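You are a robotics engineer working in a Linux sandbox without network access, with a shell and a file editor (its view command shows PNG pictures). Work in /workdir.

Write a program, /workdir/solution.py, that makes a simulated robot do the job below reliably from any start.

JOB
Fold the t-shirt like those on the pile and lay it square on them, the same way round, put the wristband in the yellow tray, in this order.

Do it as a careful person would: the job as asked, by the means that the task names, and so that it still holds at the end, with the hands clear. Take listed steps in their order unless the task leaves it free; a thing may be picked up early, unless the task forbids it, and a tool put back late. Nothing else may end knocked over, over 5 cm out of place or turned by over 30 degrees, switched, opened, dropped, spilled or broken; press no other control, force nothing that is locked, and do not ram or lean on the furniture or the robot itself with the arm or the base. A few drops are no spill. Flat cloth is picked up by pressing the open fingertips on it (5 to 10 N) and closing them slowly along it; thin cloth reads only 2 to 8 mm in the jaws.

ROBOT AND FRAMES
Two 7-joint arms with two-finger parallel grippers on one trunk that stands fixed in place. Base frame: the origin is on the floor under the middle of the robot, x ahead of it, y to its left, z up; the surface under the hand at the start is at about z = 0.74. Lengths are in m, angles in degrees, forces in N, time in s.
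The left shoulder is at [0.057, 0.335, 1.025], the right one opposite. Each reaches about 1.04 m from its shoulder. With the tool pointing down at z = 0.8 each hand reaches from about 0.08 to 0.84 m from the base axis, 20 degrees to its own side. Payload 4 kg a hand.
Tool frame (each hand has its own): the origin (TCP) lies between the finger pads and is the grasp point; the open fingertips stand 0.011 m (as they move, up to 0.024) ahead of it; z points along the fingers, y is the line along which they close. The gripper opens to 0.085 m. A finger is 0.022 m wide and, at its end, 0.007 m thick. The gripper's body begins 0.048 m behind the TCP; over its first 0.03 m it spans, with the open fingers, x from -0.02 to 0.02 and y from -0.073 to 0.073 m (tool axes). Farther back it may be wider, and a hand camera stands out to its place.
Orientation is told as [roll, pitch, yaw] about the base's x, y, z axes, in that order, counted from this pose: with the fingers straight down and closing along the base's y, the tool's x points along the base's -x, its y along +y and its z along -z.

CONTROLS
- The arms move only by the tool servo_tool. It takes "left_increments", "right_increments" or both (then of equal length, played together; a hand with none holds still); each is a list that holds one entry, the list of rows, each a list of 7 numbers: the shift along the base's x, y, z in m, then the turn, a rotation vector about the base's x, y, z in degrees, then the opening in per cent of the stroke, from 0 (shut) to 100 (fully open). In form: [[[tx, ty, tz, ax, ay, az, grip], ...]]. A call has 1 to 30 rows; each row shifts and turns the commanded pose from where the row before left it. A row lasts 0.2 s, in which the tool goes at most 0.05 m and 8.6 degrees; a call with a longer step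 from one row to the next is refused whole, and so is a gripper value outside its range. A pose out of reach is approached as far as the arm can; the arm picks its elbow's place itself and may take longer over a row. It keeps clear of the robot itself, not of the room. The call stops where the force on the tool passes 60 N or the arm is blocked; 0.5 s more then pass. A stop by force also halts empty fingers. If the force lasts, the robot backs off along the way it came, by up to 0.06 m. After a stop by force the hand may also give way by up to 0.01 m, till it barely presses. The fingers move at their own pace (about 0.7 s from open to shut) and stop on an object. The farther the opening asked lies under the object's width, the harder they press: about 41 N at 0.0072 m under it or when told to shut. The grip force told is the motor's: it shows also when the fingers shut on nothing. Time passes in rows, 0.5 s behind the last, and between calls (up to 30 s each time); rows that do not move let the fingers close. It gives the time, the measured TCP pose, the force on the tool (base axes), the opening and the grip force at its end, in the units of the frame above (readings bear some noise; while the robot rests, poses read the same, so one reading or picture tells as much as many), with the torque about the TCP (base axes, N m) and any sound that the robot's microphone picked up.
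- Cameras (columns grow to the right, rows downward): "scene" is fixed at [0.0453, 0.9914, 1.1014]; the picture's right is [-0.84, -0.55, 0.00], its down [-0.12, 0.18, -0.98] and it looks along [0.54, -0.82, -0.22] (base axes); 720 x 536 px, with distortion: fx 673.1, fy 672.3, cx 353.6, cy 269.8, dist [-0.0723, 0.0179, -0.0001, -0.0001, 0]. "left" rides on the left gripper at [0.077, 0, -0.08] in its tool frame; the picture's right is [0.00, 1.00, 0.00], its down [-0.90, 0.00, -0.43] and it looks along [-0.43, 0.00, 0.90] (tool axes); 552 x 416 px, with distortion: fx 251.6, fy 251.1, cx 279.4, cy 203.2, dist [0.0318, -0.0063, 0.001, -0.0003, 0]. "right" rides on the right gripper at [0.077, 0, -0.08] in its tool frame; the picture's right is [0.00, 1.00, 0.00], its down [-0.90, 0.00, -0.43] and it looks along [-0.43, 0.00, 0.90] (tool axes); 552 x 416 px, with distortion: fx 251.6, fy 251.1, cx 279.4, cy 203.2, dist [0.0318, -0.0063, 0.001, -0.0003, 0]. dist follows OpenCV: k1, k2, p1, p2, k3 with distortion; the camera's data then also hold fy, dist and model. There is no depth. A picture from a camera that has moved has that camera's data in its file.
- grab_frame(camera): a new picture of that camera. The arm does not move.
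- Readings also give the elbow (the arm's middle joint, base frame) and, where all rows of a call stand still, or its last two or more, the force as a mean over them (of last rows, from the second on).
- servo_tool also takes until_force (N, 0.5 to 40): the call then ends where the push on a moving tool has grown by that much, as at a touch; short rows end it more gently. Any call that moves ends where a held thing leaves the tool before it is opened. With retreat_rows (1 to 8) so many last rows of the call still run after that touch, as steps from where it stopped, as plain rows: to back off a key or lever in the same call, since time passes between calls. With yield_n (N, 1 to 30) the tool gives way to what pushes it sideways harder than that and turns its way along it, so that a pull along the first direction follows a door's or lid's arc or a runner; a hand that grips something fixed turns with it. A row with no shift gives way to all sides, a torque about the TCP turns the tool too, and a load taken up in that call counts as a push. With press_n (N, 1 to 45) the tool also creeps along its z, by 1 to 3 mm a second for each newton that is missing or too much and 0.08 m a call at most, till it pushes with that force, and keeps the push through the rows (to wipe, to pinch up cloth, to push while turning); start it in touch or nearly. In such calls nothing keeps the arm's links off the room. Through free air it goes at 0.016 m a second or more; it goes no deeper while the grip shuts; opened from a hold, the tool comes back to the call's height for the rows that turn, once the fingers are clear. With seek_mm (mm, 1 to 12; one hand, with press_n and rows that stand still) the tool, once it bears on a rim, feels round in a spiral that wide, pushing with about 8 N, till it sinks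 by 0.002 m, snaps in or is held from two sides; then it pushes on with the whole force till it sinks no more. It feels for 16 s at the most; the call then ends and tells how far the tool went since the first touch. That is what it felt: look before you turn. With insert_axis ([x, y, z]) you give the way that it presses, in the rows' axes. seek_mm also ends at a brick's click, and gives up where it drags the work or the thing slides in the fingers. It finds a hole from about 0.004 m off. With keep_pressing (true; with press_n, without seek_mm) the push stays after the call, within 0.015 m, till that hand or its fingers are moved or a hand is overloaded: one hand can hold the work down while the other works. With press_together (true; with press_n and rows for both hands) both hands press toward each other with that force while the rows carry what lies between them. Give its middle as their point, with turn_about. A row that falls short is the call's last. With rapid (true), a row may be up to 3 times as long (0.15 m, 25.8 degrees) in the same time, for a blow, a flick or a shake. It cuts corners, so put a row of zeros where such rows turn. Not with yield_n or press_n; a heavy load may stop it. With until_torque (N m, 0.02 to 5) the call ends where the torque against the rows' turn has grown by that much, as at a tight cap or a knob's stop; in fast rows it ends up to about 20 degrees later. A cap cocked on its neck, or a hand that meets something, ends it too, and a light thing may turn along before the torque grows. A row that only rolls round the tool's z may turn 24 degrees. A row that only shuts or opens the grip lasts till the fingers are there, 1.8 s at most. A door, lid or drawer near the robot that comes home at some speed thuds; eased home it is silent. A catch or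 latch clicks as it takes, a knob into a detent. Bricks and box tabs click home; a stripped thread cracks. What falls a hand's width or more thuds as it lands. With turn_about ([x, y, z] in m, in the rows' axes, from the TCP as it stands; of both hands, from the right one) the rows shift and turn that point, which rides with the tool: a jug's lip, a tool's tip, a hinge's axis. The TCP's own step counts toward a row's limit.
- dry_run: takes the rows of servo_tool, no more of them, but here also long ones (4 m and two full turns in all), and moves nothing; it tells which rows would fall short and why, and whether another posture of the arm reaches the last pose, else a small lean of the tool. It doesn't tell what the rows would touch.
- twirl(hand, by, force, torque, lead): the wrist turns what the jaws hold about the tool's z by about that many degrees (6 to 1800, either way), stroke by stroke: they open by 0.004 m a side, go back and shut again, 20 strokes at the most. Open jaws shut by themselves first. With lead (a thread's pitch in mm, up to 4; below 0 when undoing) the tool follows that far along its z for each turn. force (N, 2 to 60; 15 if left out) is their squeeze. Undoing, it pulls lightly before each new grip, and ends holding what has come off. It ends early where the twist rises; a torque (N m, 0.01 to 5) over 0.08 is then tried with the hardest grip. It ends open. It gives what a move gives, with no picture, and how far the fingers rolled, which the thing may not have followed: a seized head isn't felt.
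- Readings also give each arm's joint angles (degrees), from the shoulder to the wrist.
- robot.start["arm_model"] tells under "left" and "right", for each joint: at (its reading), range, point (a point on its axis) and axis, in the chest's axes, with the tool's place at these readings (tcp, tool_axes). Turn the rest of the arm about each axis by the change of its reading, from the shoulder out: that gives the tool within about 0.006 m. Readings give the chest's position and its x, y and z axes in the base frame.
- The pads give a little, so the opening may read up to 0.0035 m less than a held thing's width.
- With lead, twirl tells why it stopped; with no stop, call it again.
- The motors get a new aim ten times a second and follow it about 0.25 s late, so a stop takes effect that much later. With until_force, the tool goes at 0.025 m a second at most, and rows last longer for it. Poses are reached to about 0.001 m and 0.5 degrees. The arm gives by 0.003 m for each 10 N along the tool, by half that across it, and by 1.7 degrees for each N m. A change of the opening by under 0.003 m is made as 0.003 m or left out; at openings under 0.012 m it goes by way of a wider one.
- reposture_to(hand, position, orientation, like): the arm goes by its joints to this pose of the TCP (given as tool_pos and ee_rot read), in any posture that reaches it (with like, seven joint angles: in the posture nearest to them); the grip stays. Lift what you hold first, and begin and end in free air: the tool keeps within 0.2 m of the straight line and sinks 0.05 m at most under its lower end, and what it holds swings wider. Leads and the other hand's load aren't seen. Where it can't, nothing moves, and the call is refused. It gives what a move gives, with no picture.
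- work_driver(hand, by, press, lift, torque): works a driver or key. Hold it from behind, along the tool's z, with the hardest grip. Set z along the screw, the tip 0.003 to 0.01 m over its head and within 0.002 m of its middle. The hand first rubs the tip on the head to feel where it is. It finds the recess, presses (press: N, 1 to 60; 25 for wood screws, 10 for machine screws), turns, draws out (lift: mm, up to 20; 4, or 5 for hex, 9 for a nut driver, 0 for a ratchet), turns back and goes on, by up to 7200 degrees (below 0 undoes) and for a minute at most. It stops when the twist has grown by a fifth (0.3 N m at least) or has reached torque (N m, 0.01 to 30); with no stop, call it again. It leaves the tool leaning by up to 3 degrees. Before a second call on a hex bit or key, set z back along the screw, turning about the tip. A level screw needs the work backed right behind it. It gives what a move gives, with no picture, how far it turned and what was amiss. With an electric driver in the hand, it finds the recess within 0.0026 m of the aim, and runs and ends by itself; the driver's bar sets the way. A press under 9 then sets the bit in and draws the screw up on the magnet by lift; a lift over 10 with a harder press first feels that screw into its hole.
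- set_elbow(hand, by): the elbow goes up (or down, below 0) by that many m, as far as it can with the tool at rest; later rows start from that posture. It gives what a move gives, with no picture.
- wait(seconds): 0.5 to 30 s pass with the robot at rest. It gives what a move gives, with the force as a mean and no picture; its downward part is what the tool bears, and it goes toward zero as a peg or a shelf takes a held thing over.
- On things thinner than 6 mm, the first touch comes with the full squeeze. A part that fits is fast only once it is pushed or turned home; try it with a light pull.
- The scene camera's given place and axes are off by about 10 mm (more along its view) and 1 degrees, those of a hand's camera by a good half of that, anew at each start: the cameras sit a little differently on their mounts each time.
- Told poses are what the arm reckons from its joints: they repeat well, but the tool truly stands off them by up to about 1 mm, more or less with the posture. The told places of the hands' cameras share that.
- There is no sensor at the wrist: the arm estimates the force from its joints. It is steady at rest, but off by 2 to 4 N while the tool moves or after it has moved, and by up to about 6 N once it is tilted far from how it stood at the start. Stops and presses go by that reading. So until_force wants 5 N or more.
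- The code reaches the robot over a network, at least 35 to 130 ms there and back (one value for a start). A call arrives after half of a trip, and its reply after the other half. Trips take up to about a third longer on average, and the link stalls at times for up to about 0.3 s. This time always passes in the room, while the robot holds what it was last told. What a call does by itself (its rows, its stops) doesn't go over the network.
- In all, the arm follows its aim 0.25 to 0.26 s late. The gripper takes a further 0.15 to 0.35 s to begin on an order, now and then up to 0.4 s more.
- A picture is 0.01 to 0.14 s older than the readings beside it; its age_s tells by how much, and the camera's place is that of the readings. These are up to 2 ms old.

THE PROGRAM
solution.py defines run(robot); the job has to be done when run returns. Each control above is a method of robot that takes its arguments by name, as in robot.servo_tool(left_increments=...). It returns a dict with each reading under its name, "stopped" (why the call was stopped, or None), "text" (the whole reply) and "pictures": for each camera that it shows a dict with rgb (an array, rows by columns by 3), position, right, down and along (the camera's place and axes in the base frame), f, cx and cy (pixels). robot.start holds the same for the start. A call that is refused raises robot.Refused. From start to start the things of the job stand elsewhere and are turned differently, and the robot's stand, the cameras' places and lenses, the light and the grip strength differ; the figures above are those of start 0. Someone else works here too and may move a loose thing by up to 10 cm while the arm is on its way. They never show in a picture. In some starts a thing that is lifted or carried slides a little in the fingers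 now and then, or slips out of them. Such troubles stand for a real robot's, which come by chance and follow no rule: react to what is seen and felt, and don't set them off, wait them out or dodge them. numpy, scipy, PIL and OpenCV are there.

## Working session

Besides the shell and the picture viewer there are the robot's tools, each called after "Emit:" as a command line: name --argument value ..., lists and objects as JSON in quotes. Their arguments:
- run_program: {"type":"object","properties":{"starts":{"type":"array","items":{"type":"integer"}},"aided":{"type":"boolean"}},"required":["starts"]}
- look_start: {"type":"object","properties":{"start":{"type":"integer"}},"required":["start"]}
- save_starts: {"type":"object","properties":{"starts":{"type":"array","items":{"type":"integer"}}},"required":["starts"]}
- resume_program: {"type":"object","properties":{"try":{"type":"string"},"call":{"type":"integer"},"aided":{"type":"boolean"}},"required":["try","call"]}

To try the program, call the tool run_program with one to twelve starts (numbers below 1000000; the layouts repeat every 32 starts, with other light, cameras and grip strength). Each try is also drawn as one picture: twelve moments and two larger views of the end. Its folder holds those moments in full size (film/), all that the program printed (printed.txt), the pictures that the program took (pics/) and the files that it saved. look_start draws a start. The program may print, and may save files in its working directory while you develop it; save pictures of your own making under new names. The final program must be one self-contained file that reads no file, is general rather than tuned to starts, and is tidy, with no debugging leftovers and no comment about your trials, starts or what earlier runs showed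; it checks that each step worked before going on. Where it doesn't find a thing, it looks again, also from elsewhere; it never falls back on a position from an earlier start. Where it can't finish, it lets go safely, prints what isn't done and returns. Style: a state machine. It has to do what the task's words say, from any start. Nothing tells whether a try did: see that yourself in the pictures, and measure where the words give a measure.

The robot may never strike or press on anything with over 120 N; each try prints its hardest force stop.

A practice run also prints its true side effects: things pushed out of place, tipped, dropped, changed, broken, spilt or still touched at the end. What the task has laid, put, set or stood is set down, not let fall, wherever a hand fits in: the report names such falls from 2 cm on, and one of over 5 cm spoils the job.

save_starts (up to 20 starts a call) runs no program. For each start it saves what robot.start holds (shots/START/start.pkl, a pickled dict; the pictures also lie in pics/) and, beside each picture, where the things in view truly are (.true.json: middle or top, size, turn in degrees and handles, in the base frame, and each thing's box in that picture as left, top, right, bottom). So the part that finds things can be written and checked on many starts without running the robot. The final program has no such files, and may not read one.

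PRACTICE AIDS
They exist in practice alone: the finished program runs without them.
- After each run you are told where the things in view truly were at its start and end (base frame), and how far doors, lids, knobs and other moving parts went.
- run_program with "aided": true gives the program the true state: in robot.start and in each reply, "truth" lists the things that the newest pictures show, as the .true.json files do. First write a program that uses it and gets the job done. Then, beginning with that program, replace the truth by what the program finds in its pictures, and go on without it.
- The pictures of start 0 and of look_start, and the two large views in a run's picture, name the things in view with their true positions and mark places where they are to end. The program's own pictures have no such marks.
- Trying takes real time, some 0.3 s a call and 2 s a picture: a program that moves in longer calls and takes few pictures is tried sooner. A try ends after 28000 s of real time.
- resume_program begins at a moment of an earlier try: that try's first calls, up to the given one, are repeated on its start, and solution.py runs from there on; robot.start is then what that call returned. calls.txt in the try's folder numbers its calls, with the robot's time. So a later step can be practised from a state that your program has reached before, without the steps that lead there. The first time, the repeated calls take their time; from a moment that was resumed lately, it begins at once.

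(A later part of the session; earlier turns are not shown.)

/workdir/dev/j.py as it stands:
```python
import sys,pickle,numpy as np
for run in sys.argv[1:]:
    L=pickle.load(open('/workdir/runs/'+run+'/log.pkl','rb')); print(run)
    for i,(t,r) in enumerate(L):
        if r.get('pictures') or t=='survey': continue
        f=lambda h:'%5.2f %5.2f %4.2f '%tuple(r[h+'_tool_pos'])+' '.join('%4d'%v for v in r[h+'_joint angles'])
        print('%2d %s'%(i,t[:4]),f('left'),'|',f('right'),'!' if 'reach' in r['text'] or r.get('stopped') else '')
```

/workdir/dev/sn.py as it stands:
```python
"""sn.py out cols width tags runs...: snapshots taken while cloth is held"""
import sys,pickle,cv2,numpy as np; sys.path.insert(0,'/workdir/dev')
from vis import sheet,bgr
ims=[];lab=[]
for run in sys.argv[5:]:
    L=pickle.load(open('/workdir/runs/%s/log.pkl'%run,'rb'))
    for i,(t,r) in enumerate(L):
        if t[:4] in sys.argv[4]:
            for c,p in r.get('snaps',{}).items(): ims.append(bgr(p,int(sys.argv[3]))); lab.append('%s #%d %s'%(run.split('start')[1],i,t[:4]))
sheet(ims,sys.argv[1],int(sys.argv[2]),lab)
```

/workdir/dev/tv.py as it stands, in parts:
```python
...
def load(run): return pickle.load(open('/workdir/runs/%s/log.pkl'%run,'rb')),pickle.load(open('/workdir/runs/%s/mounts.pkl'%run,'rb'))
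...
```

Emit:
run_program --starts '[0,8,13,4,25,30]'

```text
start 0: the program ran to its end; ended at 59 s after 36 calls; force stops 0; side effects: esd shirt is still touched; picture: runs/012_start0/film.png
truly, at the start (base frame, m): blue antistatic t-shirt middle [0.6, 0.02, 0.742], its own corners (two of the hem, then the upper outer ends) [[0.233, -0.229, 0.742], [0.233, 0.269, 0.741], [0.783, 0.382, 0.742], [0.782, -0.342, 0.741]], the middle of its top edge [0.913, 0.02, 0.742], 100% lying open; wristband middle [0.669, 0.464, 0.75], turned -173.0 degrees; yellow tray top [0.695, -0.46, 0.744], turned -90.0 degrees; folded blue t-shirt middle [0.427, -0.516, 0.769], turned -89.0 degrees; yellow tray middle [0.695, -0.46, 0.752], turned -90.0 degrees
truly, at the end (base frame, m): blue antistatic t-shirt middle [0.59, -0.023, 0.749], its own corners (two of the hem, then the upper outer ends) [[0.233, 0.112, 0.754], [0.221, -0.082, 0.736], [0.767, 0.036, 0.741], [0.788, 0.197, 0.755]], the middle of its top edge [0.895, -0.054, 0.742], 59% lying open; wristband middle [0.669, 0.464, 0.75], turned -173.0 degrees
survey flat [0.238 0.019] 0.0 L 0.702 pile [ 0.247 -0.522] 1.0 0.275 0.356 place [ 0.235 -0.045]
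turn_over o [ 0.218 -0.045] yaw -0.2 hem 0.010 L [0.247 0.259] R [-0.128 -0.138]
tuck_side SETBACK a move ended early: out of reach

start 8: the program ran to its end; ended at 106 s after 62 calls; force stops 0; side effects: none; picture: runs/012_start8/film.png
truly, at the start (base frame, m): blue antistatic t-shirt middle [0.55, 0.02, 0.742], its own corners (two of the hem, then the upper outer ends) [[0.183, -0.229, 0.742], [0.183, 0.269, 0.741], [0.733, 0.382, 0.742], [0.732, -0.342, 0.741]], the middle of its top edge [0.863, 0.02, 0.742], 100% lying open; wristband middle [0.589, 0.403, 0.75], turned 77.0 degrees; yellow tray top [0.645, -0.46, 0.744], turned -90.0 degrees; folded blue t-shirt middle [0.373, -0.467, 0.769], turned -89.0 degrees; yellow tray middle [0.645, -0.46, 0.752], turned -90.0 degrees; folded blue t-shirt middle [0.391, -0.474, 0.749], turned -92.0 degrees
truly, at the end (base frame, m): blue antistatic t-shirt middle [0.373, -0.452, 0.79], its own corners (two of the hem, then the upper outer ends) [[0.519, -0.314, 0.779], [0.539, -0.533, 0.781], [0.456, -0.457, 0.786], [0.485, -0.36, 0.793]], the middle of its top edge [0.538, -0.448, 0.781], 31% lying open; wristband middle [0.589, 0.403, 0.75], turned 77.0 degrees; yellow tray top [0.645, -0.46, 0.744], turned -90.0 degrees
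survey flat [0.19  0.021] -0.3 L 0.700 pile [ 0.194 -0.469] 0.5 0.275 0.355 place [ 0.182 -0.03 ]
turn_over o [ 0.161 -0.036] yaw 1.0 hem 0.002 L [0.247 0.255] R [-0.118 -0.148]
tuck_side o [ 0.156 -0.02 ] yaw 1.0 hem 0.007 L [0.131 0.137] R [-0.129 -0.15 ]
stack u [-0.01   0.016] v [-0.018  0.062] emblem [0.001 0.008]

start 13: the program ran to its end; ended at 51 s after 29 calls; force stops 0; side effects: none; picture: runs/012_start13/film.png
truly, at the start (base frame, m): blue antistatic t-shirt middle [0.675, 0.065, 0.742], its own corners (two of the hem, then the upper outer ends) [[0.297, -0.167, 0.742], [0.32, 0.33, 0.742], [0.873, 0.418, 0.742], [0.841, -0.304, 0.741]], the middle of its top edge [0.984, 0.052, 0.742], 100% lying open; wristband middle [0.66, 0.443, 0.75], turned -77.0 degrees; yellow tray top [0.745, -0.46, 0.744], turned -90.0 degrees; folded blue t-shirt middle [0.476, -0.484, 0.769], turned -87.0 degrees; folded blue t-shirt middle [0.493, -0.488, 0.749], turned -90.0 degrees; yellow tray middle [0.745, -0.46, 0.752], turned -90.0 degrees
truly, at the end (base frame, m): blue antistatic t-shirt middle [0.651, -0.07, 0.744], its own corners (two of the hem, then the upper outer ends) [[0.296, 0.125, 0.755], [0.284, -0.157, 0.742], [0.832, -0.052, 0.741], [0.848, 0.225, 0.756]], the middle of its top edge [0.949, -0.127, 0.742], 76% lying open; wristband middle [0.66, 0.443, 0.75], turned -77.0 degrees; yellow tray top [0.745, -0.46, 0.744], turned -90.0 degrees
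survey flat [0.301 0.083] -2.6 L 0.703 pile [ 0.297 -0.494] 3.0 0.276 0.356 place [ 0.285 -0.12 ]
turn_over o [ 0.263 -0.117] yaw -0.2 hem 0.027 L [0.248 0.259] R [-0.128 -0.144]
tuck_side SETBACK a move ended early: out of reach

start 4: the program ran to its end; ended at 63 s after 36 calls; force stops 0; side effects: esd shirt is still touched; picture: runs/012_start4/film.png
truly, at the start (base frame, m): blue antistatic t-shirt middle [0.56, 0.155, 0.741], its own corners (two of the hem, then the upper outer ends) [[0.213, -0.075, 0.697], [0.217, 0.414, 0.716], [0.756, 0.51, 0.741], [0.727, -0.214, 0.741]], the middle of its top edge [0.872, 0.143, 0.742], 100% lying open; wristband middle [0.468, 0.57, 0.75], turned -70.0 degrees; yellow tray top [0.695, -0.36, 0.744], turned -90.0 degrees; folded blue t-shirt middle [0.429, -0.406, 0.769], turned -87.0 degrees; folded blue t-shirt middle [0.446, -0.41, 0.749], turned -90.0 degrees
truly, at the end (base frame, m): blue antistatic t-shirt middle [0.601, -0.008, 0.746], its own corners (two of the hem, then the upper outer ends) [[0.246, 0.146, 0.746], [0.231, -0.102, 0.743], [0.781, 0.02, 0.741], [0.799, 0.246, 0.755]], the middle of its top edge [0.901, -0.041, 0.742], 69% lying open; wristband middle [0.468, 0.57, 0.75], turned -70.0 degrees; yellow tray top [0.695, -0.36, 0.744], turned -90.0 degrees; yellow tray middle [0.695, -0.36, 0.752], turned -90.0 degrees
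survey flat [0.192 0.17 ] -2.4 L 0.702 pile [ 0.247 -0.416] 2.6 0.276 0.356 place [ 0.235 -0.045]
turn_over o [ 0.224 -0.051] yaw 1.8 hem 0.014 L [0.248 0.26 ] R [-0.131 -0.156]
tuck_side SETBACK a move ended early: out of reach

start 25: the program ran to its end; ended at 29 s after 17 calls; force stops 0; side effects: esd shirt is still touched; picture: runs/012_start25/film.png
truly, at the start (base frame, m): blue antistatic t-shirt middle [0.539, 0.206, 0.742], its own corners (two of the hem, then the upper outer ends) [[0.181, -0.055, 0.742], [0.168, 0.441, 0.731], [0.705, 0.571, 0.752], [0.733, -0.148, 0.741]], the middle of its top edge [0.852, 0.218, 0.742], 100% lying open; wristband middle [0.711, 0.605, 0.75], turned -44.0 degrees; yellow tray top [0.645, -0.31, 0.744], turned -90.0 degrees; folded blue t-shirt middle [0.377, -0.366, 0.769], turned -89.0 degrees; folded blue t-shirt middle [0.395, -0.373, 0.749], turned -91.0 degrees
truly, at the end (base frame, m): blue antistatic t-shirt middle [0.549, -0.231, 0.885], its own corners (two of the hem, then the upper outer ends) [[0.19, -0.267, 1.073], [0.182, -0.093, 0.741], [0.735, 0.028, 0.744], [0.748, -0.353, 1.192]], the middle of its top edge [0.829, -0.303, 0.829], 49% lying open; wristband middle [0.711, 0.605, 0.75], turned -44.0 degrees; folded blue t-shirt middle [0.377, -0.366, 0.769], turned -89.0 degrees; folded blue t-shirt middle [0.395, -0.373, 0.749], turned -91.0 degrees
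survey flat [0.168 0.194] 2.2 L 0.706 pile [ 0.197 -0.371] 1.3 0.276 0.358 place [ 0.185 -0.03 ]
turn_over SETBACK a move ended early: out of reach

start 30: the program ran to its end; ended at 109 s after 61 calls; force stops 0; side effects: none; picture: runs/012_start30/film.png
truly, at the start (base frame, m): blue antistatic t-shirt middle [0.6, -0.03, 0.742], its own corners (two of the hem, then the upper outer ends) [[0.233, -0.279, 0.742], [0.233, 0.219, 0.741], [0.783, 0.332, 0.742], [0.782, -0.392, 0.741]], the middle of its top edge [0.913, -0.03, 0.742], 100% lying open; wristband middle [0.627, 0.408, 0.75], turned 15.0 degrees; yellow tray top [0.695, -0.51, 0.744], turned -90.0 degrees; folded blue t-shirt middle [0.423, -0.58, 0.769], turned -89.0 degrees; yellow tray middle [0.695, -0.51, 0.752], turned -90.0 degrees; folded blue t-shirt middle [0.441, -0.586, 0.749], turned -91.0 degrees
truly, at the end (base frame, m): blue antistatic t-shirt middle [0.423, -0.566, 0.791], its own corners (two of the hem, then the upper outer ends) [[0.576, -0.429, 0.755], [0.601, -0.694, 0.785], [0.497, -0.589, 0.784], [0.538, -0.422, 0.775]], the middle of its top edge [0.573, -0.553, 0.786], 31% lying open; wristband middle [0.627, 0.408, 0.75], turned 15.0 degrees; yellow tray top [0.695, -0.51, 0.744], turned -90.0 degrees
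survey flat [ 0.239 -0.03 ] -0.0 L 0.699 pile [ 0.244 -0.587] 0.7 0.274 0.355 place [ 0.232 -0.035]
turn_over o [ 0.208 -0.029] yaw 1.0 hem 0.014 L [0.246 0.261] R [-0.145 -0.129]
tuck_side o [ 0.215 -0.018] yaw 0.1 hem 0.001 L [0.143 0.138] R [-0.142 -0.142]
stack u [-0.003  0.005] v [-0.021  0.053] emblem [-0.007  0.001]
```

```bash
cd /workdir && python3 dev/tv.py view/a.png turn_over,tuck_side,stack 012_start0 012_start8 012_start13 012_start4 012_start30; for s in 0 13 4 25; do tail -n 8 runs/012_start$s/trace.txt; done
```

```text
     r [0.8288, 0.0913, 0.7794] F [1.4, 1.6, -1.4] o 0.044 [ 50  80  49  39 -24  35 -36]
#29/34 tuck_side n=8 t=56.5 wall=273  
     l [0.2683, 0.0732, 0.7662] F [1.7, 4.1, 9.9] o 0.0041 [ 47  34  -5 128  10  18 -60]
     r [0.8292, 0.0724, 0.7683] F [-0.1, 2.4, 2.9] o 0.0044 [ 50  79  47  44 -25  30 -34]
#30/36 tuck_side n=9 t=58.5 wall=293  left hand out of reach, approached as far as the arm can: row 2 (row 2: the arm would meet the other arm; short by 0.02 m and 1.0 degrees)
     l [0.265, 0.0353, 0.8038] F [1.5, -0.8, 1.6] o 0.0041 [ 49  29  -7 124   4  25 -58]
     r [0.8304, 0.017, 0.8173] F [2.0, 1.9, -2.4] o 0.0041 [ 48  70  42  56 -24  25 -25]
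SETBACK a move ended early: out of reach
#22/26 turn_over n=6 t=46.5 wall=250  
     l [0.6667, 0.0998, 1.1936] F [0.3, 0.4, 0.6] o 0.0 [ 14  41 -43  30  41  97 -32]
     r [0.6665, -0.1802, 1.1934] F [-0.7, -0.7, -2.2] o 0.0 [ 29  34  35  38 -18  92  -6]
== turn_over o [ 0.263 -0.117] yaw -0.2 hem 0.027 L [0.248 0.259] R [-0.128 -0.144]
#25/29 tuck_side n=13 t=50.6 wall=257  left hand out of reach, approached as far as the arm can: row 11 (row 11: the arm would meet the other arm; short by 0.016 m and 1.0 degrees)
     l [0.3592, 0.0313, 0.8665] F [-0.4, 1.5, 0.2] o 0.0403 [ 15  36 -46 107  35  50 -78]
     r [0.8567, 0.0034, 0.8548] F [-1.3, 0.4, -1.4] o 0.0409 [ 41  69  38  46 -20  35 -25]
SETBACK a move ended early: out of reach
     r [0.8288, 0.1066, 0.7796] F [-1.5, 1.4, 0.3] o 0.0441 [ 53  83  59  39 -38  35 -31]
#29/34 tuck_side n=8 t=61.0 wall=326  
     l [0.2683, 0.0691, 0.7667] F [-0.9, 1.4, 6.5] o 0.0035 [ 43  35 -10 127  18  20 -70]
     r [0.8295, 0.0847, 0.7673] F [1.4, 2.8, 3.6] o 0.0032 [ 50  79  45  45 -21  26 -36]
#30/36 tuck_side n=9 t=62.7 wall=342  left hand out of reach, approached as far as the arm can: row 1 (row 1: the arm would meet the other arm; short by 0.033 m and 1.0 degrees)
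     l [0.2684, 0.0644, 0.7679] F [0.3, -0.5, 1.9] o 0.0035 [ 44  35 -11 127  17  20 -70]
     r [0.8316, 0.0587, 0.7927] F [1.6, 1.9, 0.0] o 0.0032 [ 49  75  42  50 -20  24 -32]
SETBACK a move ended early: out of reach
     r [0.7123, -0.1394, 0.78] F [0.0, 0.1, -0.9] o 0.0437 [ 29  70  43  45 -42  76   3]
#14/15 turn_over n=8 t=25.0 wall=182  
     l [0.2151, -0.012, 0.7669] F [0.8, 0.7, 4.6] o 0.0036 [ 36  45 -23 110  -1  38 -56]
     r [0.712, -0.1167, 0.7663] F [-0.9, -0.6, 3.4] o 0.0036 [ 31  71  43  44 -41  76   0]
#15/17 turn_over n=13 t=28.5 wall=238  left hand out of reach, approached as far as the arm can: row 13 (row 13: the arm would meet the other arm; short by 0.029 m and 2.0 degrees)
     l [0.2196, -0.2447, 1.0954] F [1.4, 2.2, 2.2] o 0.0032 [ 40  26 -34  79  -9  53 -62]
     r [0.721, -0.3504, 1.2031] F [-0.9, -1.5, -0.8] o 0.0036 [ 11  39  48  31 -37  94  13]
SETBACK a move ended early: out of reach
```

View /workdir/view/a.png

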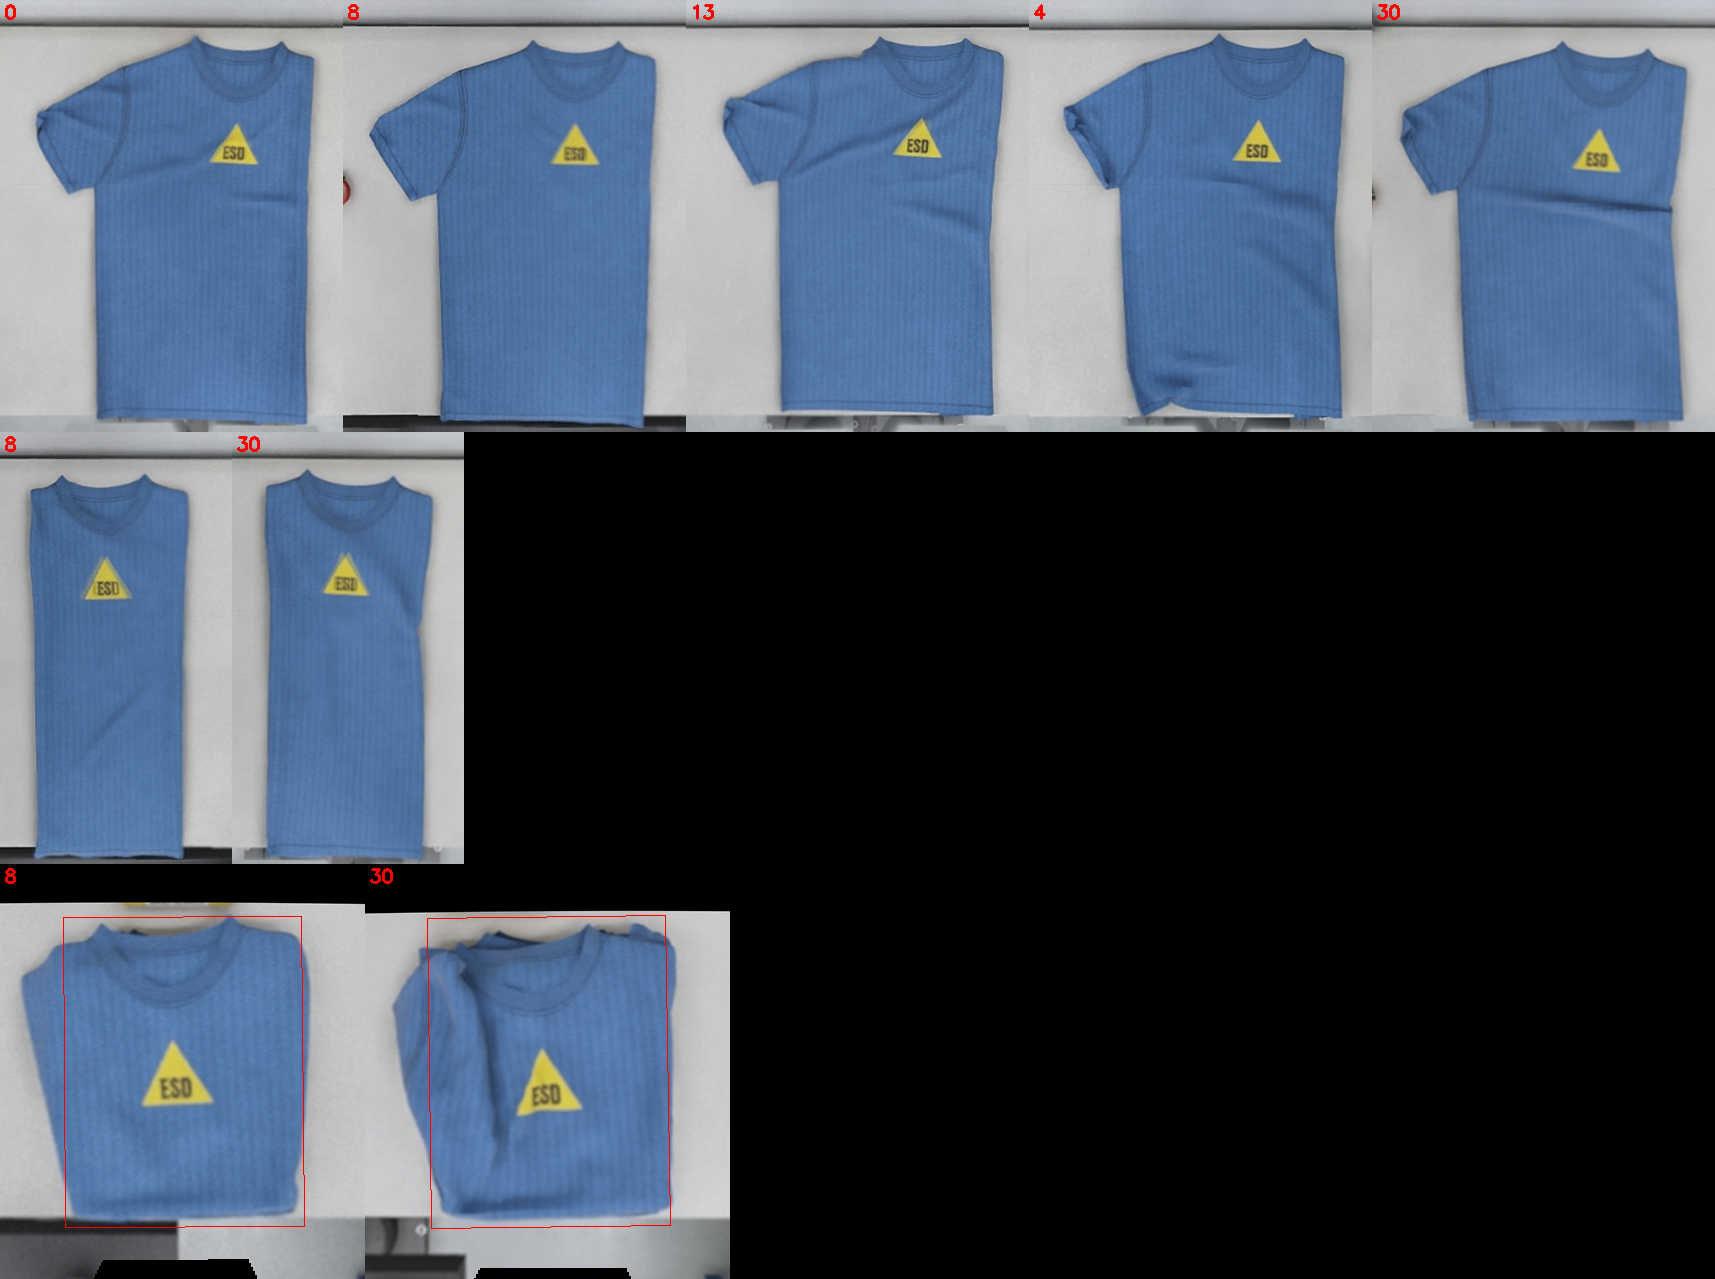

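```bash
cd /workdir && python3 dev/sn.py view/b.png 4 440 tuck,stac 012_start8 012_start30; grep -A2 -E "stack" runs/012_start8/trace.txt | grep -v '^--' | head -60
```

```text
#39/46 stack n=10 t=72.3 wall=462  
     r [0.2914, -0.4685, 1.2237] F [1.4, 1.1, -0.2] o 0.0 [ 53 -28  45  85  21 104  -2]
#41/48 stack n=14 t=76.0 wall=487  
     l [0.5005, 0.086, 0.7822] F [-1.3, -0.6, -0.6] o 0.0505 [ -7  49 -32 105  -1  24  76]
     r [0.5035, -0.1086, 0.7792] F [1.6, -0.8, -0.2] o 0.0495 [ 47  47  34  97 -35  46 -86]
#42/50 stack n=8 t=82.5 wall=554  
     l [0.5005, 0.0856, 0.7695] F [-4.3, -0.6, 7.9] o 0.0043 [ -6  50 -32 105  -1  22  76]
     r [0.5049, -0.1071, 0.7683] F [-0.6, -1.7, 10.8] o 0.0079 [ 47  48  33  97 -36  45 -86]
#43/52 stack n=10 t=85.1 wall=586  
     l [0.4999, 0.0883, 1.1624] F [-0.2, -2.2, 1.3] o 0.004 [ -9  23 -38  67  -8  83  64]
     r [0.5032, -0.1101, 1.163] F [1.0, -1.5, -1.3] o 0.0076 [  47   29   44   52  -20  105 -102]
#44/54 stack n=12 t=88.9 wall=618  
     l [0.5675, -0.3541, 1.1546] F [-2.2, -2.2, -0.4] o 0.004 [ 41  51 -28  32   8  52  34]
     r [0.5735, -0.5597, 1.1631] F [0.2, 0.9, 0.8] o 0.0076 [-13  40  42  31 -29 113 -55]
#45/56 stack n=13 t=93.6 wall=677  
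     l [0.2251, -0.3566, 0.8177] F [0.2, -4.1, 2.3] o 0.004 [ 56  52 -23  96  -3  -8   4]
     r [0.2105, -0.5668, 0.8187] F [0.6, 1.1, -0.4] o 0.0069 [-90  33   7 136 -59  44  64]
#46/57 stack n=4 t=96.1 wall=698  
     l [0.1948, -0.3582, 0.876] F [-1.4, -0.6, 1.1] o 0.03 [ 62  44 -19  97  -8  -3   2]
     r [0.1804, -0.5674, 0.8784] F [-0.6, -1.4, 0.1] o 0.03 [-90  22  13 133 -45  55  53]
#47/58 stack n=4 t=98.2 wall=700  
     l [0.2932, -0.358, 0.9762] F [-1.4, -0.3, 0.2] o 0.03 [ 49  40 -26  84  -6  18   6]
     r [0.2793, -0.5677, 0.9781] F [-1.5, -1.1, 0.3] o 0.03 [-74   8   8 124 -43  62  21]
#48/59 stack n=15 t=102.3 wall=704  
     l [0.4958, 0.1999, 1.1741] F [-2.1, -0.9, 1.5] o 0.0 [ 22  13   5  70   2  88 -17]
#50/61 stack n=11 t=105.9 wall=710  
     r [0.2914, -0.4684, 1.2233] F [1.2, -0.7, 0.1] o 0.0 [-54 -10 -12  84  -9  99  41]
== stack u [-0.01   0.016] v [-0.018  0.062] emblem [0.001 0.008]
```

View /workdir/view/b.png

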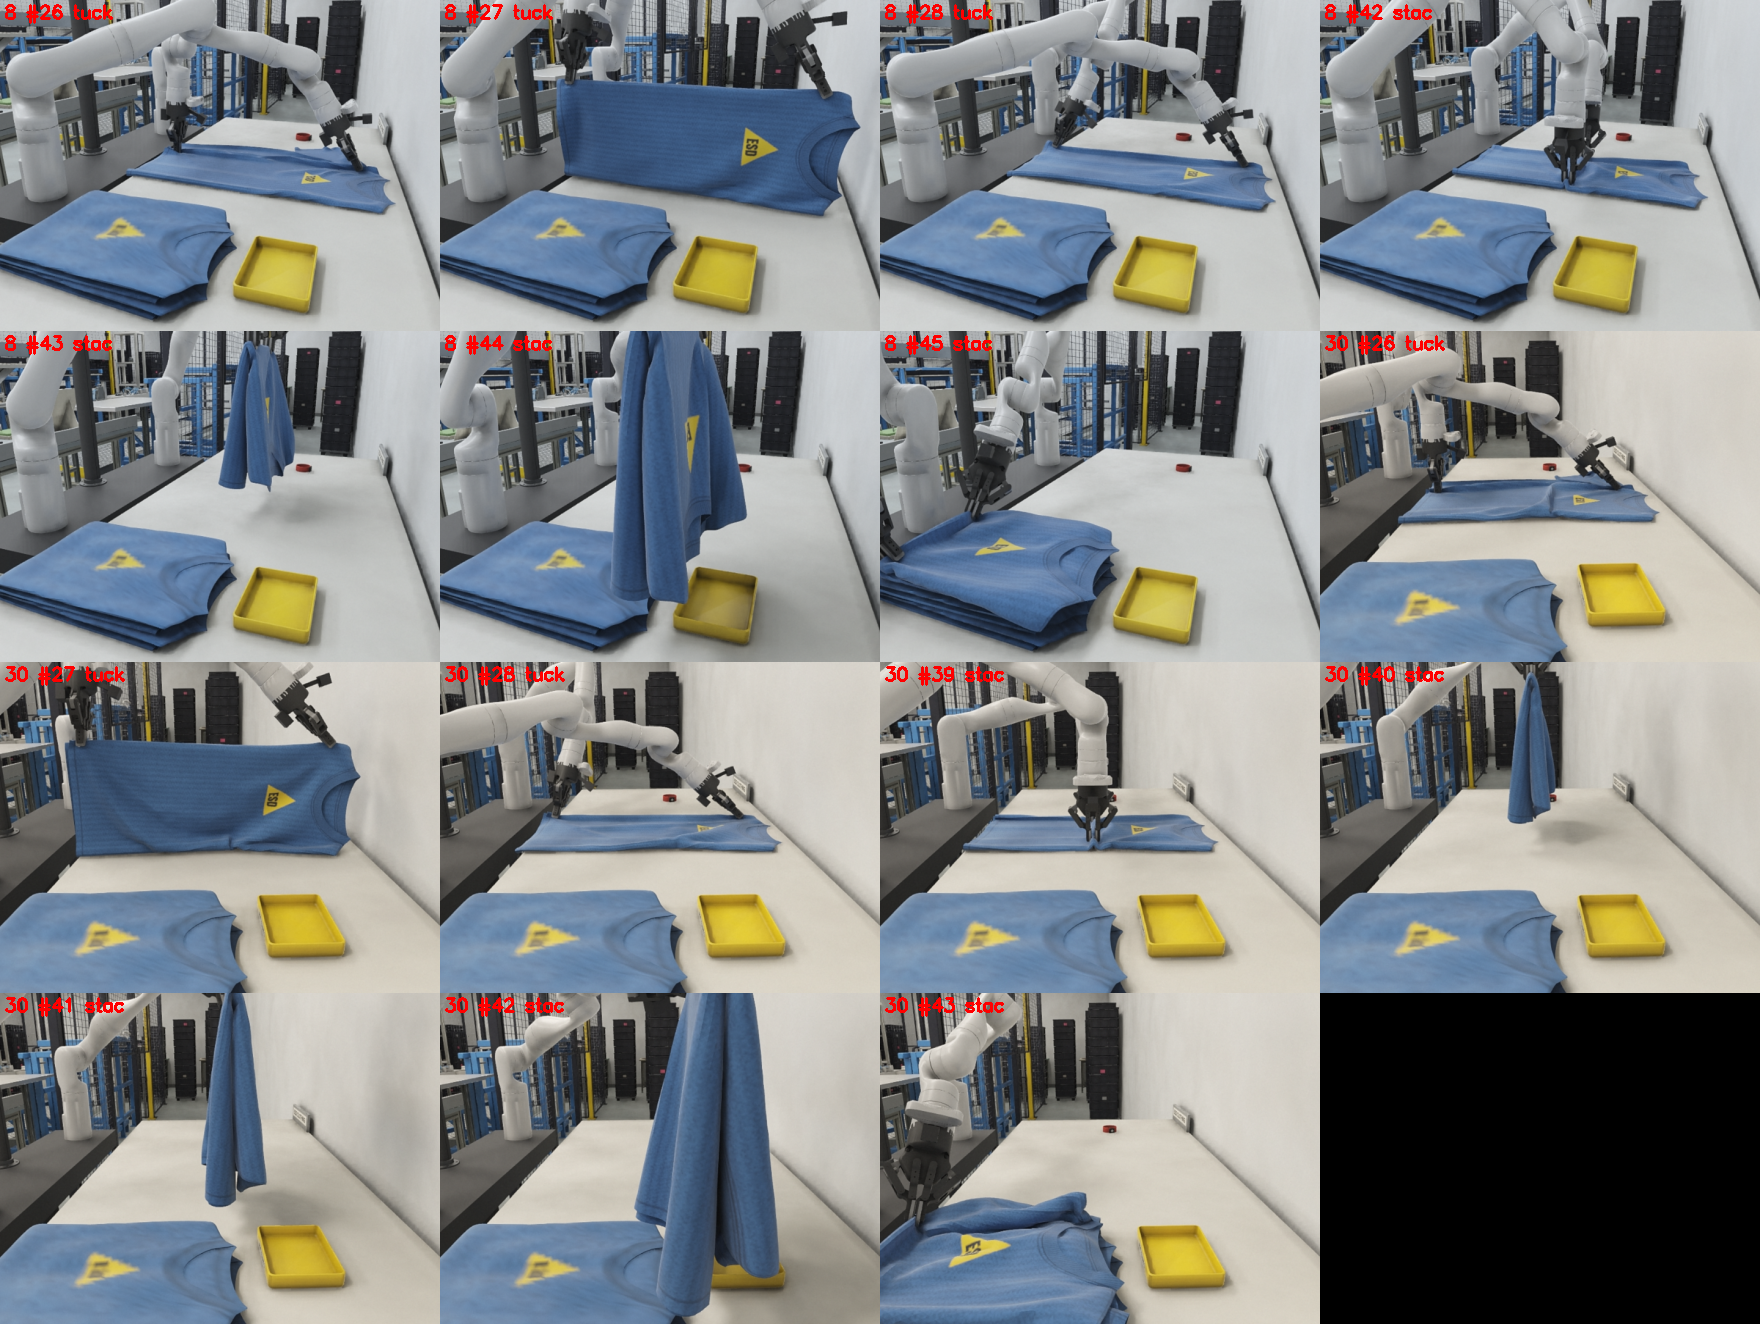

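```bash
cd /workdir && grep -A2 -E "stack" runs/012_start30/trace.txt | grep -v '^--' | sed -n 3,22p; for r in 011_start0 011_start30 011_start8 011_start13 011_start4; do echo $r; head -1 runs/$r/trace.txt; grep -A2 -E "stack n=8" runs/$r/trace.txt | head -9; done; ls runs/012_start30 runs/012_start30/film
```

```text
#38/45 stack n=16 t=80.0 wall=413  
     l [0.5618, 0.0785, 0.7818] F [2.1, 1.0, 1.9] o 0.0504 [-21  75 -74  90  61  53  32]
     r [0.5614, -0.1039, 0.7788] F [0.8, 0.6, -0.6] o 0.0504 [ 47  55  43  84 -41  58 -84]
#39/47 stack n=8 t=84.9 wall=469  
     l [0.5642, 0.0778, 0.7702] F [3.7, 1.2, 6.2] o 0.0036 [-21  75 -73  90  62  51  31]
     r [0.5639, -0.1042, 0.7696] F [0.2, 0.7, 9.8] o 0.0088 [ 47  56  43  85 -43  56 -82]
#40/49 stack n=10 t=87.8 wall=506  
     l [0.5613, 0.0803, 1.1605] F [0.6, 1.7, -1.1] o 0.0036 [-13  49 -91  50  39  96  40]
     r [0.5617, -0.1068, 1.1622] F [1.2, 0.5, -1.3] o 0.0076 [  38   40   49   33  -33  115 -101]
#41/51 stack n=8 t=90.3 wall=532  
     l [0.5904, -0.2167, 1.1563] F [3.2, -0.4, -0.3] o 0.0036 [ 24  55 -78  30  52  78  30]
     r [0.5955, -0.4077, 1.1615] F [0.5, 1.9, -1.7] o 0.0076 [  7  38  49  36 -31 113 -68]
#42/53 stack n=7 t=92.6 wall=558  
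     l [0.6117, -0.4727, 1.144] F [2.4, 0.6, 2.7] o 0.0036 [ 41  68 -64  31  76  23   0]
     r [0.6181, -0.6674, 1.161] F [-0.1, 2.5, -0.5] o 0.0076 [-19  42  48  31 -37  98 -47]
#43/55 stack n=13 t=97.1 wall=615  
     l [0.2749, -0.481, 0.817] F [2.5, 0.8, 0.9] o 0.0036 [ 52  72 -48  62  67  22 -46]
     r [0.2623, -0.6749, 0.8182] F [1.6, -0.7, 1.6] o 0.0071 [-86  35   0 125 -67  38  58]
#44/56 stack n=4 t=99.4 wall=636  
     l [0.2449, -0.4813, 0.8761] F [1.9, 3.4, 0.0] o 0.0304 [ 53  66 -49  63  64  26 -47]
011_start0
{}
#39/47 stack n=8 t=82.1 wall=861  
     l [0.5621, 0.2124, 0.7687] F [-1.2, -0.3, 5.5] o 0.003 [-33  61 -39  98 -13  32 105]
     r [0.5873, 0.0047, 0.769] F [1.7, 0.5, 3.3] o 0.0033 [  33   58    1   64   -1   57 -115]
--
#41/51 stack n=8 t=88.3 wall=924  
     l [0.5944, -0.0949, 1.1667] F [-1.2, -0.6, -1.2] o 0.003 [ 11  41 -36  43  -8  75  52]
     r [0.606, -0.3044, 1.1715] F [1.0, 0.3, -1.6] o 0.0033 [  2  31   4  42  -6 102 -86]
#42/53 stack n=8 t=91.4 wall=951  
     l [0.6193, -0.3966, 1.1582] F [-1.2, 0.4, -1.3] o 0.003 [ 38  56 -29  32  -2  34  41]
011_start30
{'h2': -0.015, 'in3': 0.035, 'p3': 0.0}
#39/47 stack n=8 t=86.4 wall=862  
     l [0.5598, 0.1859, 0.7693] F [2.5, -0.7, 10.5] o 0.0088 [-16  53 -15 101 -51  38 134]
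     r [0.5856, 0.0018, 0.7699] F [0.7, 0.6, 7.7] o 0.0076 [  34   58    5   65   -5   57 -111]
011_start8
{'spin3l': 0, 'roll3r': 0, 'tl2': 40}
#36/43 stack n=8 t=71.6 wall=770  
     r [0.2928, -0.467, 1.2246] F [-0.7, -3.3, -1.6] o 0.0 [-26 -11   8  84  -4  98  34]
#38/45 stack n=16 t=77.0 wall=785  
--
#39/47 stack n=8 t=85.7 wall=903  
     l [0.5055, 0.1952, 0.7697] F [-0.4, 0.4, 5.6] o 0.0083 [-23  52 -21 109 -46  33 136]
     r [0.5234, -0.018, 0.7697] F [0.6, -2.3, 8.7] o 0.0069 [  23   53  -19   81   20   49 -134]
011_start13
{'roll2n': 0, 'roll2f': 0}
#39/47 stack n=8 t=93.0 wall=909  
     l [0.6122, 0.3091, 0.7689] F [-1.6, 2.4, 3.2] o 0.008 [-31  61 -22  82 -26  51 120]
     r [0.6339, 0.1001, 0.7662] F [0.1, -0.2, 1.9] o 0.0024 [  44   72   27   35  -28   74 -111]
011_start4
{'spin3l': 0, 'roll3r': 30, 'tl2': 40, 'd2': 0.03}
#39/47 stack n=8 t=87.8 wall=967  
     l [0.5574, 0.2041, 0.7691] F [-0.3, -0.3, 2.7] o 0.0053 [-32  61 -40  97 -10  32 103]
     r [0.5736, -0.0014, 0.7686] F [-1.3, -0.9, 5.2] o 0.008 [  30   57   -5   68    5   55 -121]
runs/012_start30:
calls.txt
film
film.png
log.pkl
mounts.pkl
pics
printed.txt
solution.py
trace.txt

runs/012_start30/film:
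00_0s.png
01_11s.png
02_24s.png
03_30s.png
04_37s.png
05_52s.png
06_62s.png
07_75s.png
08_85s.png
09_90s.png
10_97s.png
11_109s.png
```

View /workdir/runs/012_start30/film.png

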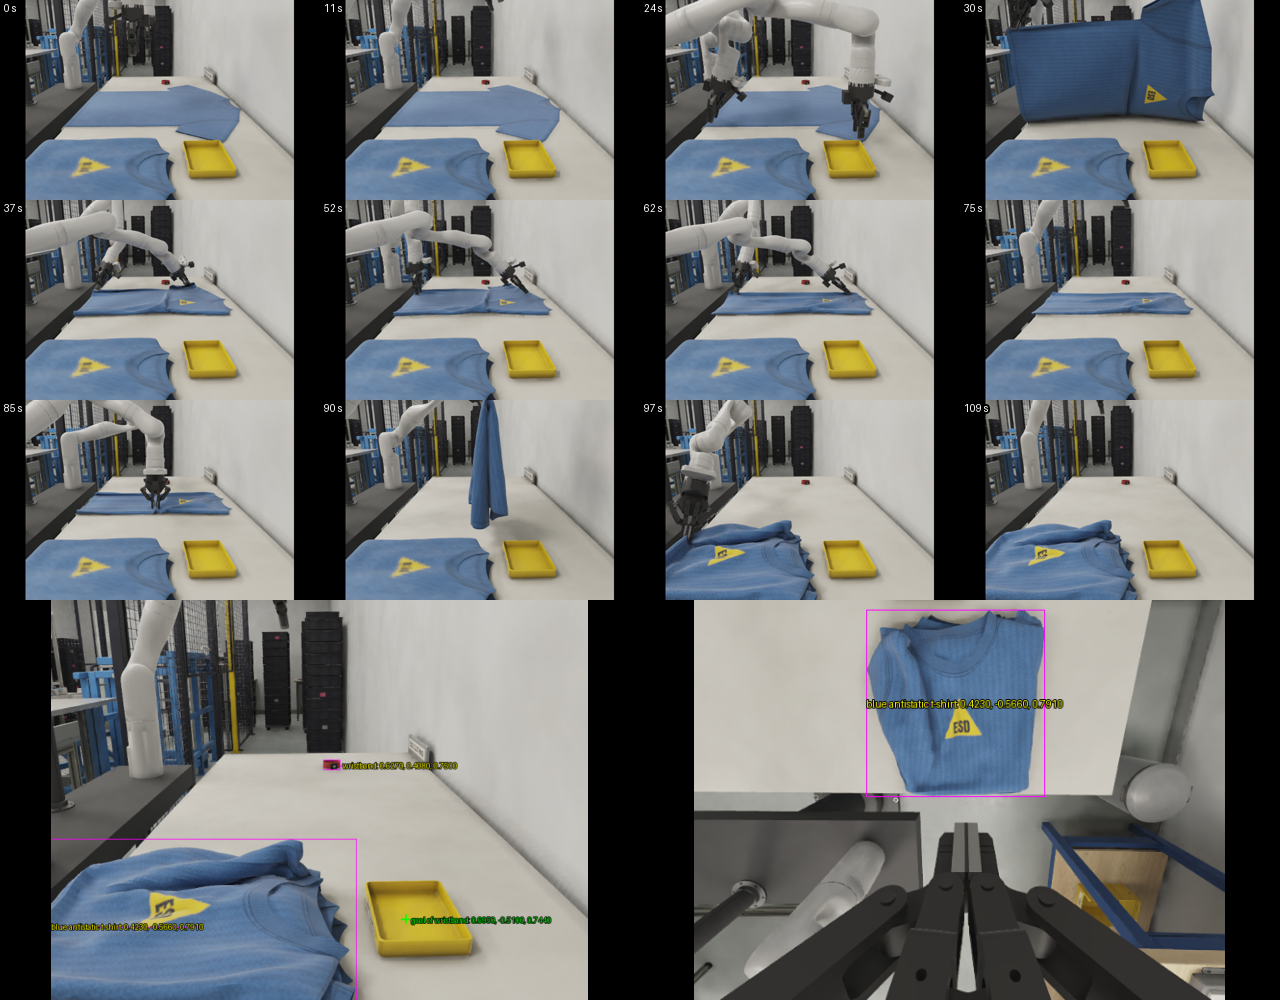

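```bash
cd /workdir
for r in 011_start8 011_start13 011_start4; do echo $r; grep -A30 -E "#39/47" runs/$r/trace.txt | cut -c1-150 | head -14; done; python3 dev/j.py 012_start0 | head -40; sed -n 1,45p runs/012_start8/calls.txt | cut -c1-80 | tail -8
```

```text
011_start8
#39/47 stack n=8 t=85.7 wall=903  
     l [0.5055, 0.1952, 0.7697] F [-0.4, 0.4, 5.6] o 0.0083 [-23  52 -21 109 -46  33 136]
     r [0.5234, -0.018, 0.7697] F [0.6, -2.3, 8.7] o 0.0069 [  23   53  -19   81   20   49 -134]
#40/48 stack n=11 t=89.2 wall=948  
     l [0.5065, 0.1959, 1.167] F [-1.2, -1.8, 0.3] o 0.0 [-19  18 -15  77 -35  87  92]
     r [0.5213, -0.0183, 1.1721] F [1.2, -2.7, 0.6] o 0.0059 [  27   38  -23   31   15  110 -125]
SETBACK the cloth has slipped from the fingers
011_start13
#39/47 stack n=8 t=93.0 wall=909  
     l [0.6122, 0.3091, 0.7689] F [-1.6, 2.4, 3.2] o 0.008 [-31  61 -22  82 -26  51 120]
     r [0.6339, 0.1001, 0.7662] F [0.1, -0.2, 1.9] o 0.0024 [  44   72   27   35  -28   74 -111]
#40/48 stack n=11 t=95.9 wall=941  
     l [0.6122, 0.3096, 1.1679] F [-0.2, 4.2, -1.8] o 0.0 [-28  37 -23  47 -26  99  88]
     r [0.6263, 0.0938, 1.1697] F [-0.3, 0.1, -3.4] o 0.0024 [  46   41   32   32  -25   84 -112]
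SETBACK the cloth has slipped from the fingers
011_start4
#39/47 stack n=8 t=87.8 wall=967  
     l [0.5574, 0.2041, 0.7691] F [-0.3, -0.3, 2.7] o 0.0053 [-32  61 -40  97 -10  32 103]
     r [0.5736, -0.0014, 0.7686] F [-1.3, -0.9, 5.2] o 0.008 [  30   57   -5   68    5   55 -121]
#40/48 stack n=11 t=89.3 wall=983 stopped in row 4 (right hand): the held thing left the tool; the commanded pose is now the measured one 
     l [0.5571, 0.2041, 0.9052] F [0.8, -1.3, -1.7] o 0.0021 [-35  46 -44  95 -13  47  96]
     r [0.5718, -0.0018, 0.906] F [-2.1, 0.1, 0.2] o 0.0 [  30   47   -4   60    3   72 -120]
SETBACK a move ended early: stopped in row 4 (right hand): the held thing left the tool; the commanded pose is now the measured one
012_start0
13 turn  0.27 -0.21 0.78   42   66  -42   62   21   69  -75 |  0.76 -0.34 0.78    7   70   30   37  -29   75   10 
14 turn  0.27 -0.19 0.77   40   65  -43   68   22   65  -76 |  0.76 -0.31 0.77    9   71   29   37  -29   74    9 
15 turn  0.26 -0.28 1.09   29   38  -58   71   14   54  -74 |  0.76 -0.36 1.19    6   40   34   30  -28   85   11 
16 turn  0.26  0.01 0.96  -27   35  -82  124    8   29  -50 |  0.76  0.00 1.06   37   51   35   32  -25   72  -18 
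17 turn  0.26  0.18 0.78  -40   60  -54  136   33   20  -30 |  0.76  0.28 0.77   48   79   26   33  -33   24  -26 
18 turn  0.26  0.19 0.84  -51   54  -67  135   24   32  -27 |  0.76  0.29 0.83   49   75   27   33  -32   26  -28 
19 turn  0.36  0.18 1.19  -66    3 -100   80    9   91  -33 |  0.36 -0.10 1.19   79    3   41   77    4   92  -37 
22 turn  0.36  0.18 1.19  -66    3 -100   80    9   91  -33 |  0.36 -0.10 1.19   79    3   41   77    4   92  -37 
23 turn  0.36  0.18 1.19  -66    3 -100   80    9   91  -33 |  0.62 -0.10 1.19   44   31   44   45  -18   90  -12 
24 turn  0.62  0.17 1.19   17   24   -1   51    7   85  -19 |  0.62 -0.10 1.19   44   31   44   45  -18   90  -12 
25 turn  0.62  0.18 1.19   17   24   -1   51    7   85  -18 |  0.62 -0.10 1.19   44   31   44   45  -18   90  -12 
28 tuck  0.27  0.09 0.78   43   30   -6  130   10   18  -58 |  0.83  0.09 0.78   49   80   48   38  -24   34  -36 
29 tuck  0.27  0.07 0.77   46   33   -5  128    9   17  -60 |  0.83  0.07 0.77   49   79   46   44  -24   29  -34 
30 tuck  0.27  0.04 0.80   48   29   -6  123    4   25  -58 |  0.83  0.02 0.82   47   70   41   55  -24   25  -25 !
38 61.0 s grab_frame
39 61.1 s grab_frame
40 61.9 s servo_tool
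41 63.6 s servo_tool
42 68.6 s reposture_to
43 69.3 s servo_tool
44 69.4 s grab_frame
45 69.5 s grab_frame
```

```bash
cd /workdir && python3 - <<'E'
import pickle,numpy as np
s=pickle.load(open('shots/0/start.pkl','rb'))
m=s['arm_model']
for h in ('left','right'):
    print(h, {k:v for k,v in m[h].items() if k!='joints'} if isinstance(m[h],dict) else '')
    for j in (m[h]['joints'] if 'joints' in m[h] else []): print(j)
E
cat dev/fake2.py; ls dev
```

```text
left {'at': [-32.86, 24.42, 18.22, 84.29, -7.79, 72.55, -128.1], 'range': [[-175.0, 175.0], [-126.0, 126.0], [-175.0, 175.0], [2.0, 145.0], [-175.0, 175.0], [-117.0, 117.0], [-175.0, 175.0]], 'point': [[0.06, 0.33, -0.1284], [0.0571, 0.3345, 0.0], [0.1267, 0.3871, 0.1916], [0.2046, 0.4302, 0.3823], [0.332, 0.5825, 0.3189], [0.3945, 0.6619, 0.2871], [0.3946, 0.6618, 0.1196]], 'axis': [[0.0, 0.0, -1.0], [-0.5426, 0.84, 0.0], [0.3473, 0.2243, 0.9105], [-0.7546, 0.6434, 0.1293], [0.5886, 0.7506, -0.3002], [-0.7869, 0.617, 0.0], [-0.0002, -0.0002, -1.0]], 'slides': [False, False, False, False, False, False, False], 'tcp': [0.3946, 0.6617, -0.0224], 'tool_axes': [[-1.0, 0.0001, 0.0002], [0.0001, 1.0, -0.0002], [-0.0002, -0.0002, -1.0]]}
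right {'at': [-6.71, 30.89, -44.91, 75.23, 21.53, 82.29, 143.14], 'range': [[-175.0, 175.0], [-126.0, 126.0], [-175.0, 175.0], [2.0, 145.0], [-175.0, 175.0], [-117.0, 117.0], [-175.0, 175.0]], 'point': [[0.06, -0.33, -0.1284], [0.0594, -0.3353, 0.0], [0.1659, -0.3543, 0.1805], [0.2699, -0.362, 0.3634], [0.4319, -0.2332, 0.338], [0.5159, -0.1702, 0.324], [0.5161, -0.1701, 0.1565]], 'axis': [[0.0, 0.0, 1.0], [0.1168, 0.9932, 0.0], [-0.5099, 0.06, -0.8581], [-0.5189, 0.7742, 0.3625], [-0.7934, -0.594, 0.1328], [-0.5995, 0.8004, -0.0013], [-0.0019, 0.0003, 1.0]], 'slides': [False, False, False, False, False, False, False], 'tcp': [0.5164, -0.1701, 0.0145], 'tool_axes': [[-1.0, 0.0005, -0.0019], [0.0005, 1.0, -0.0003], [0.0019, -0.0003, -1.0]]}
"""kinematic stand-in: pictures come from an earlier run of the same layout"""
import pickle,sys,os,runpy,numpy as np
from scipy.spatial.transform import Rotation as Rot
DOWN=np.diag([-1.,1,-1])
class Fake:
    class Refused(Exception): pass
    def __init__(s,run):
        L=pickle.load(open(f'/workdir/runs/{run}/log.pkl','rb')); n=int(run.split('start')[1].split('_')[0])
        s.start=L[0][1] if L[0][0]=='start' else pickle.load(open(f'/workdir/shots/{n%32}/start.pkl','rb'))
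        s.pics=[(t,c,p) for t,r in L for c,p in r.get('pictures',{}).items() if t!='start']
        s.st=dict(s.start); s.st['pictures']={}; s.t=0; s.used=set()
        s.P={h:(np.array(s.st[h+'_tool_pos']),Rot.from_euler('xyz',s.st[h+'_ee_rot'],degrees=True).as_matrix()@DOWN) for h in('left','right')}
    def servo_tool(s,left_increments=None,right_increments=None,**kw):
        for h,r in(('left',left_increments),('right',right_increments)):
            if not r: continue
            p,R=s.P[h]; assert len(r[0])<=30; ws=[]
            for w in r[0]:
                assert np.linalg.norm(w[:3])<=0.05 and np.linalg.norm(w[3:6])<=8.6 and -1e-9<=w[6]<=100,w
                p=p+w[:3]; R=Rot.from_rotvec(w[3:6],degrees=True).as_matrix()@R
                ws.append(np.linalg.norm(p-0.309*R[:,2]-[0.057,0.335 if h=='left' else -0.335,1.025]))
            if min(ws)<0.255 or max(ws)>0.728: print('REACH',h,round(s.t,1),round(min(ws),3),round(max(ws),3))
            s.P[h]=p,R; s.st[h+'_tool_pos']=[round(float(v),4) for v in p]; s.st[h+'_ee_rot']=list(Rot.from_matrix(R@DOWN).as_euler('xyz',degrees=True)); s.st[h+'_opening']=max(0.004,w[6]*0.00085); n=len(r[0])
        s.t+=n*0.2+0.6; s.st['time_s']=s.t; s.st['text']=''; s.st['stopped']=None
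        return dict(s.st)
    def grab_frame(s,camera):
        if camera=='scene': return {'pictures':{'scene':None}}
        p,R=s.P[camera]; at=p+R@[0.077,0,-0.08]
        i=min((i for i,x in enumerate(s.pics) if x[1]==camera),key=lambda i:np.linalg.norm(s.pics[i][2]['position']-at)+.3*np.linalg.norm(s.pics[i][2]['right']-R[:,1])+1e-4*i+.01*(i in s.used)); s.used.add(i)
        return {**s.st,'pictures':{camera:s.pics[i][2]}}
for run in sys.argv[1:]:
    os.makedirs(f'/tmp/fake{run}',exist_ok=True); os.chdir(f'/tmp/fake{run}')
    F=Fake(run); runpy.run_path('/workdir/solution.py')['run'](F); print(run,'sim time',round(F.t))
build.sh
cfg.py
exp3.py
exp4.py
fake.py
fake2.py
j.py
lib0.py
lib1.py
mont.py
sn.py
tv.py
vis.py
wrap.py
```

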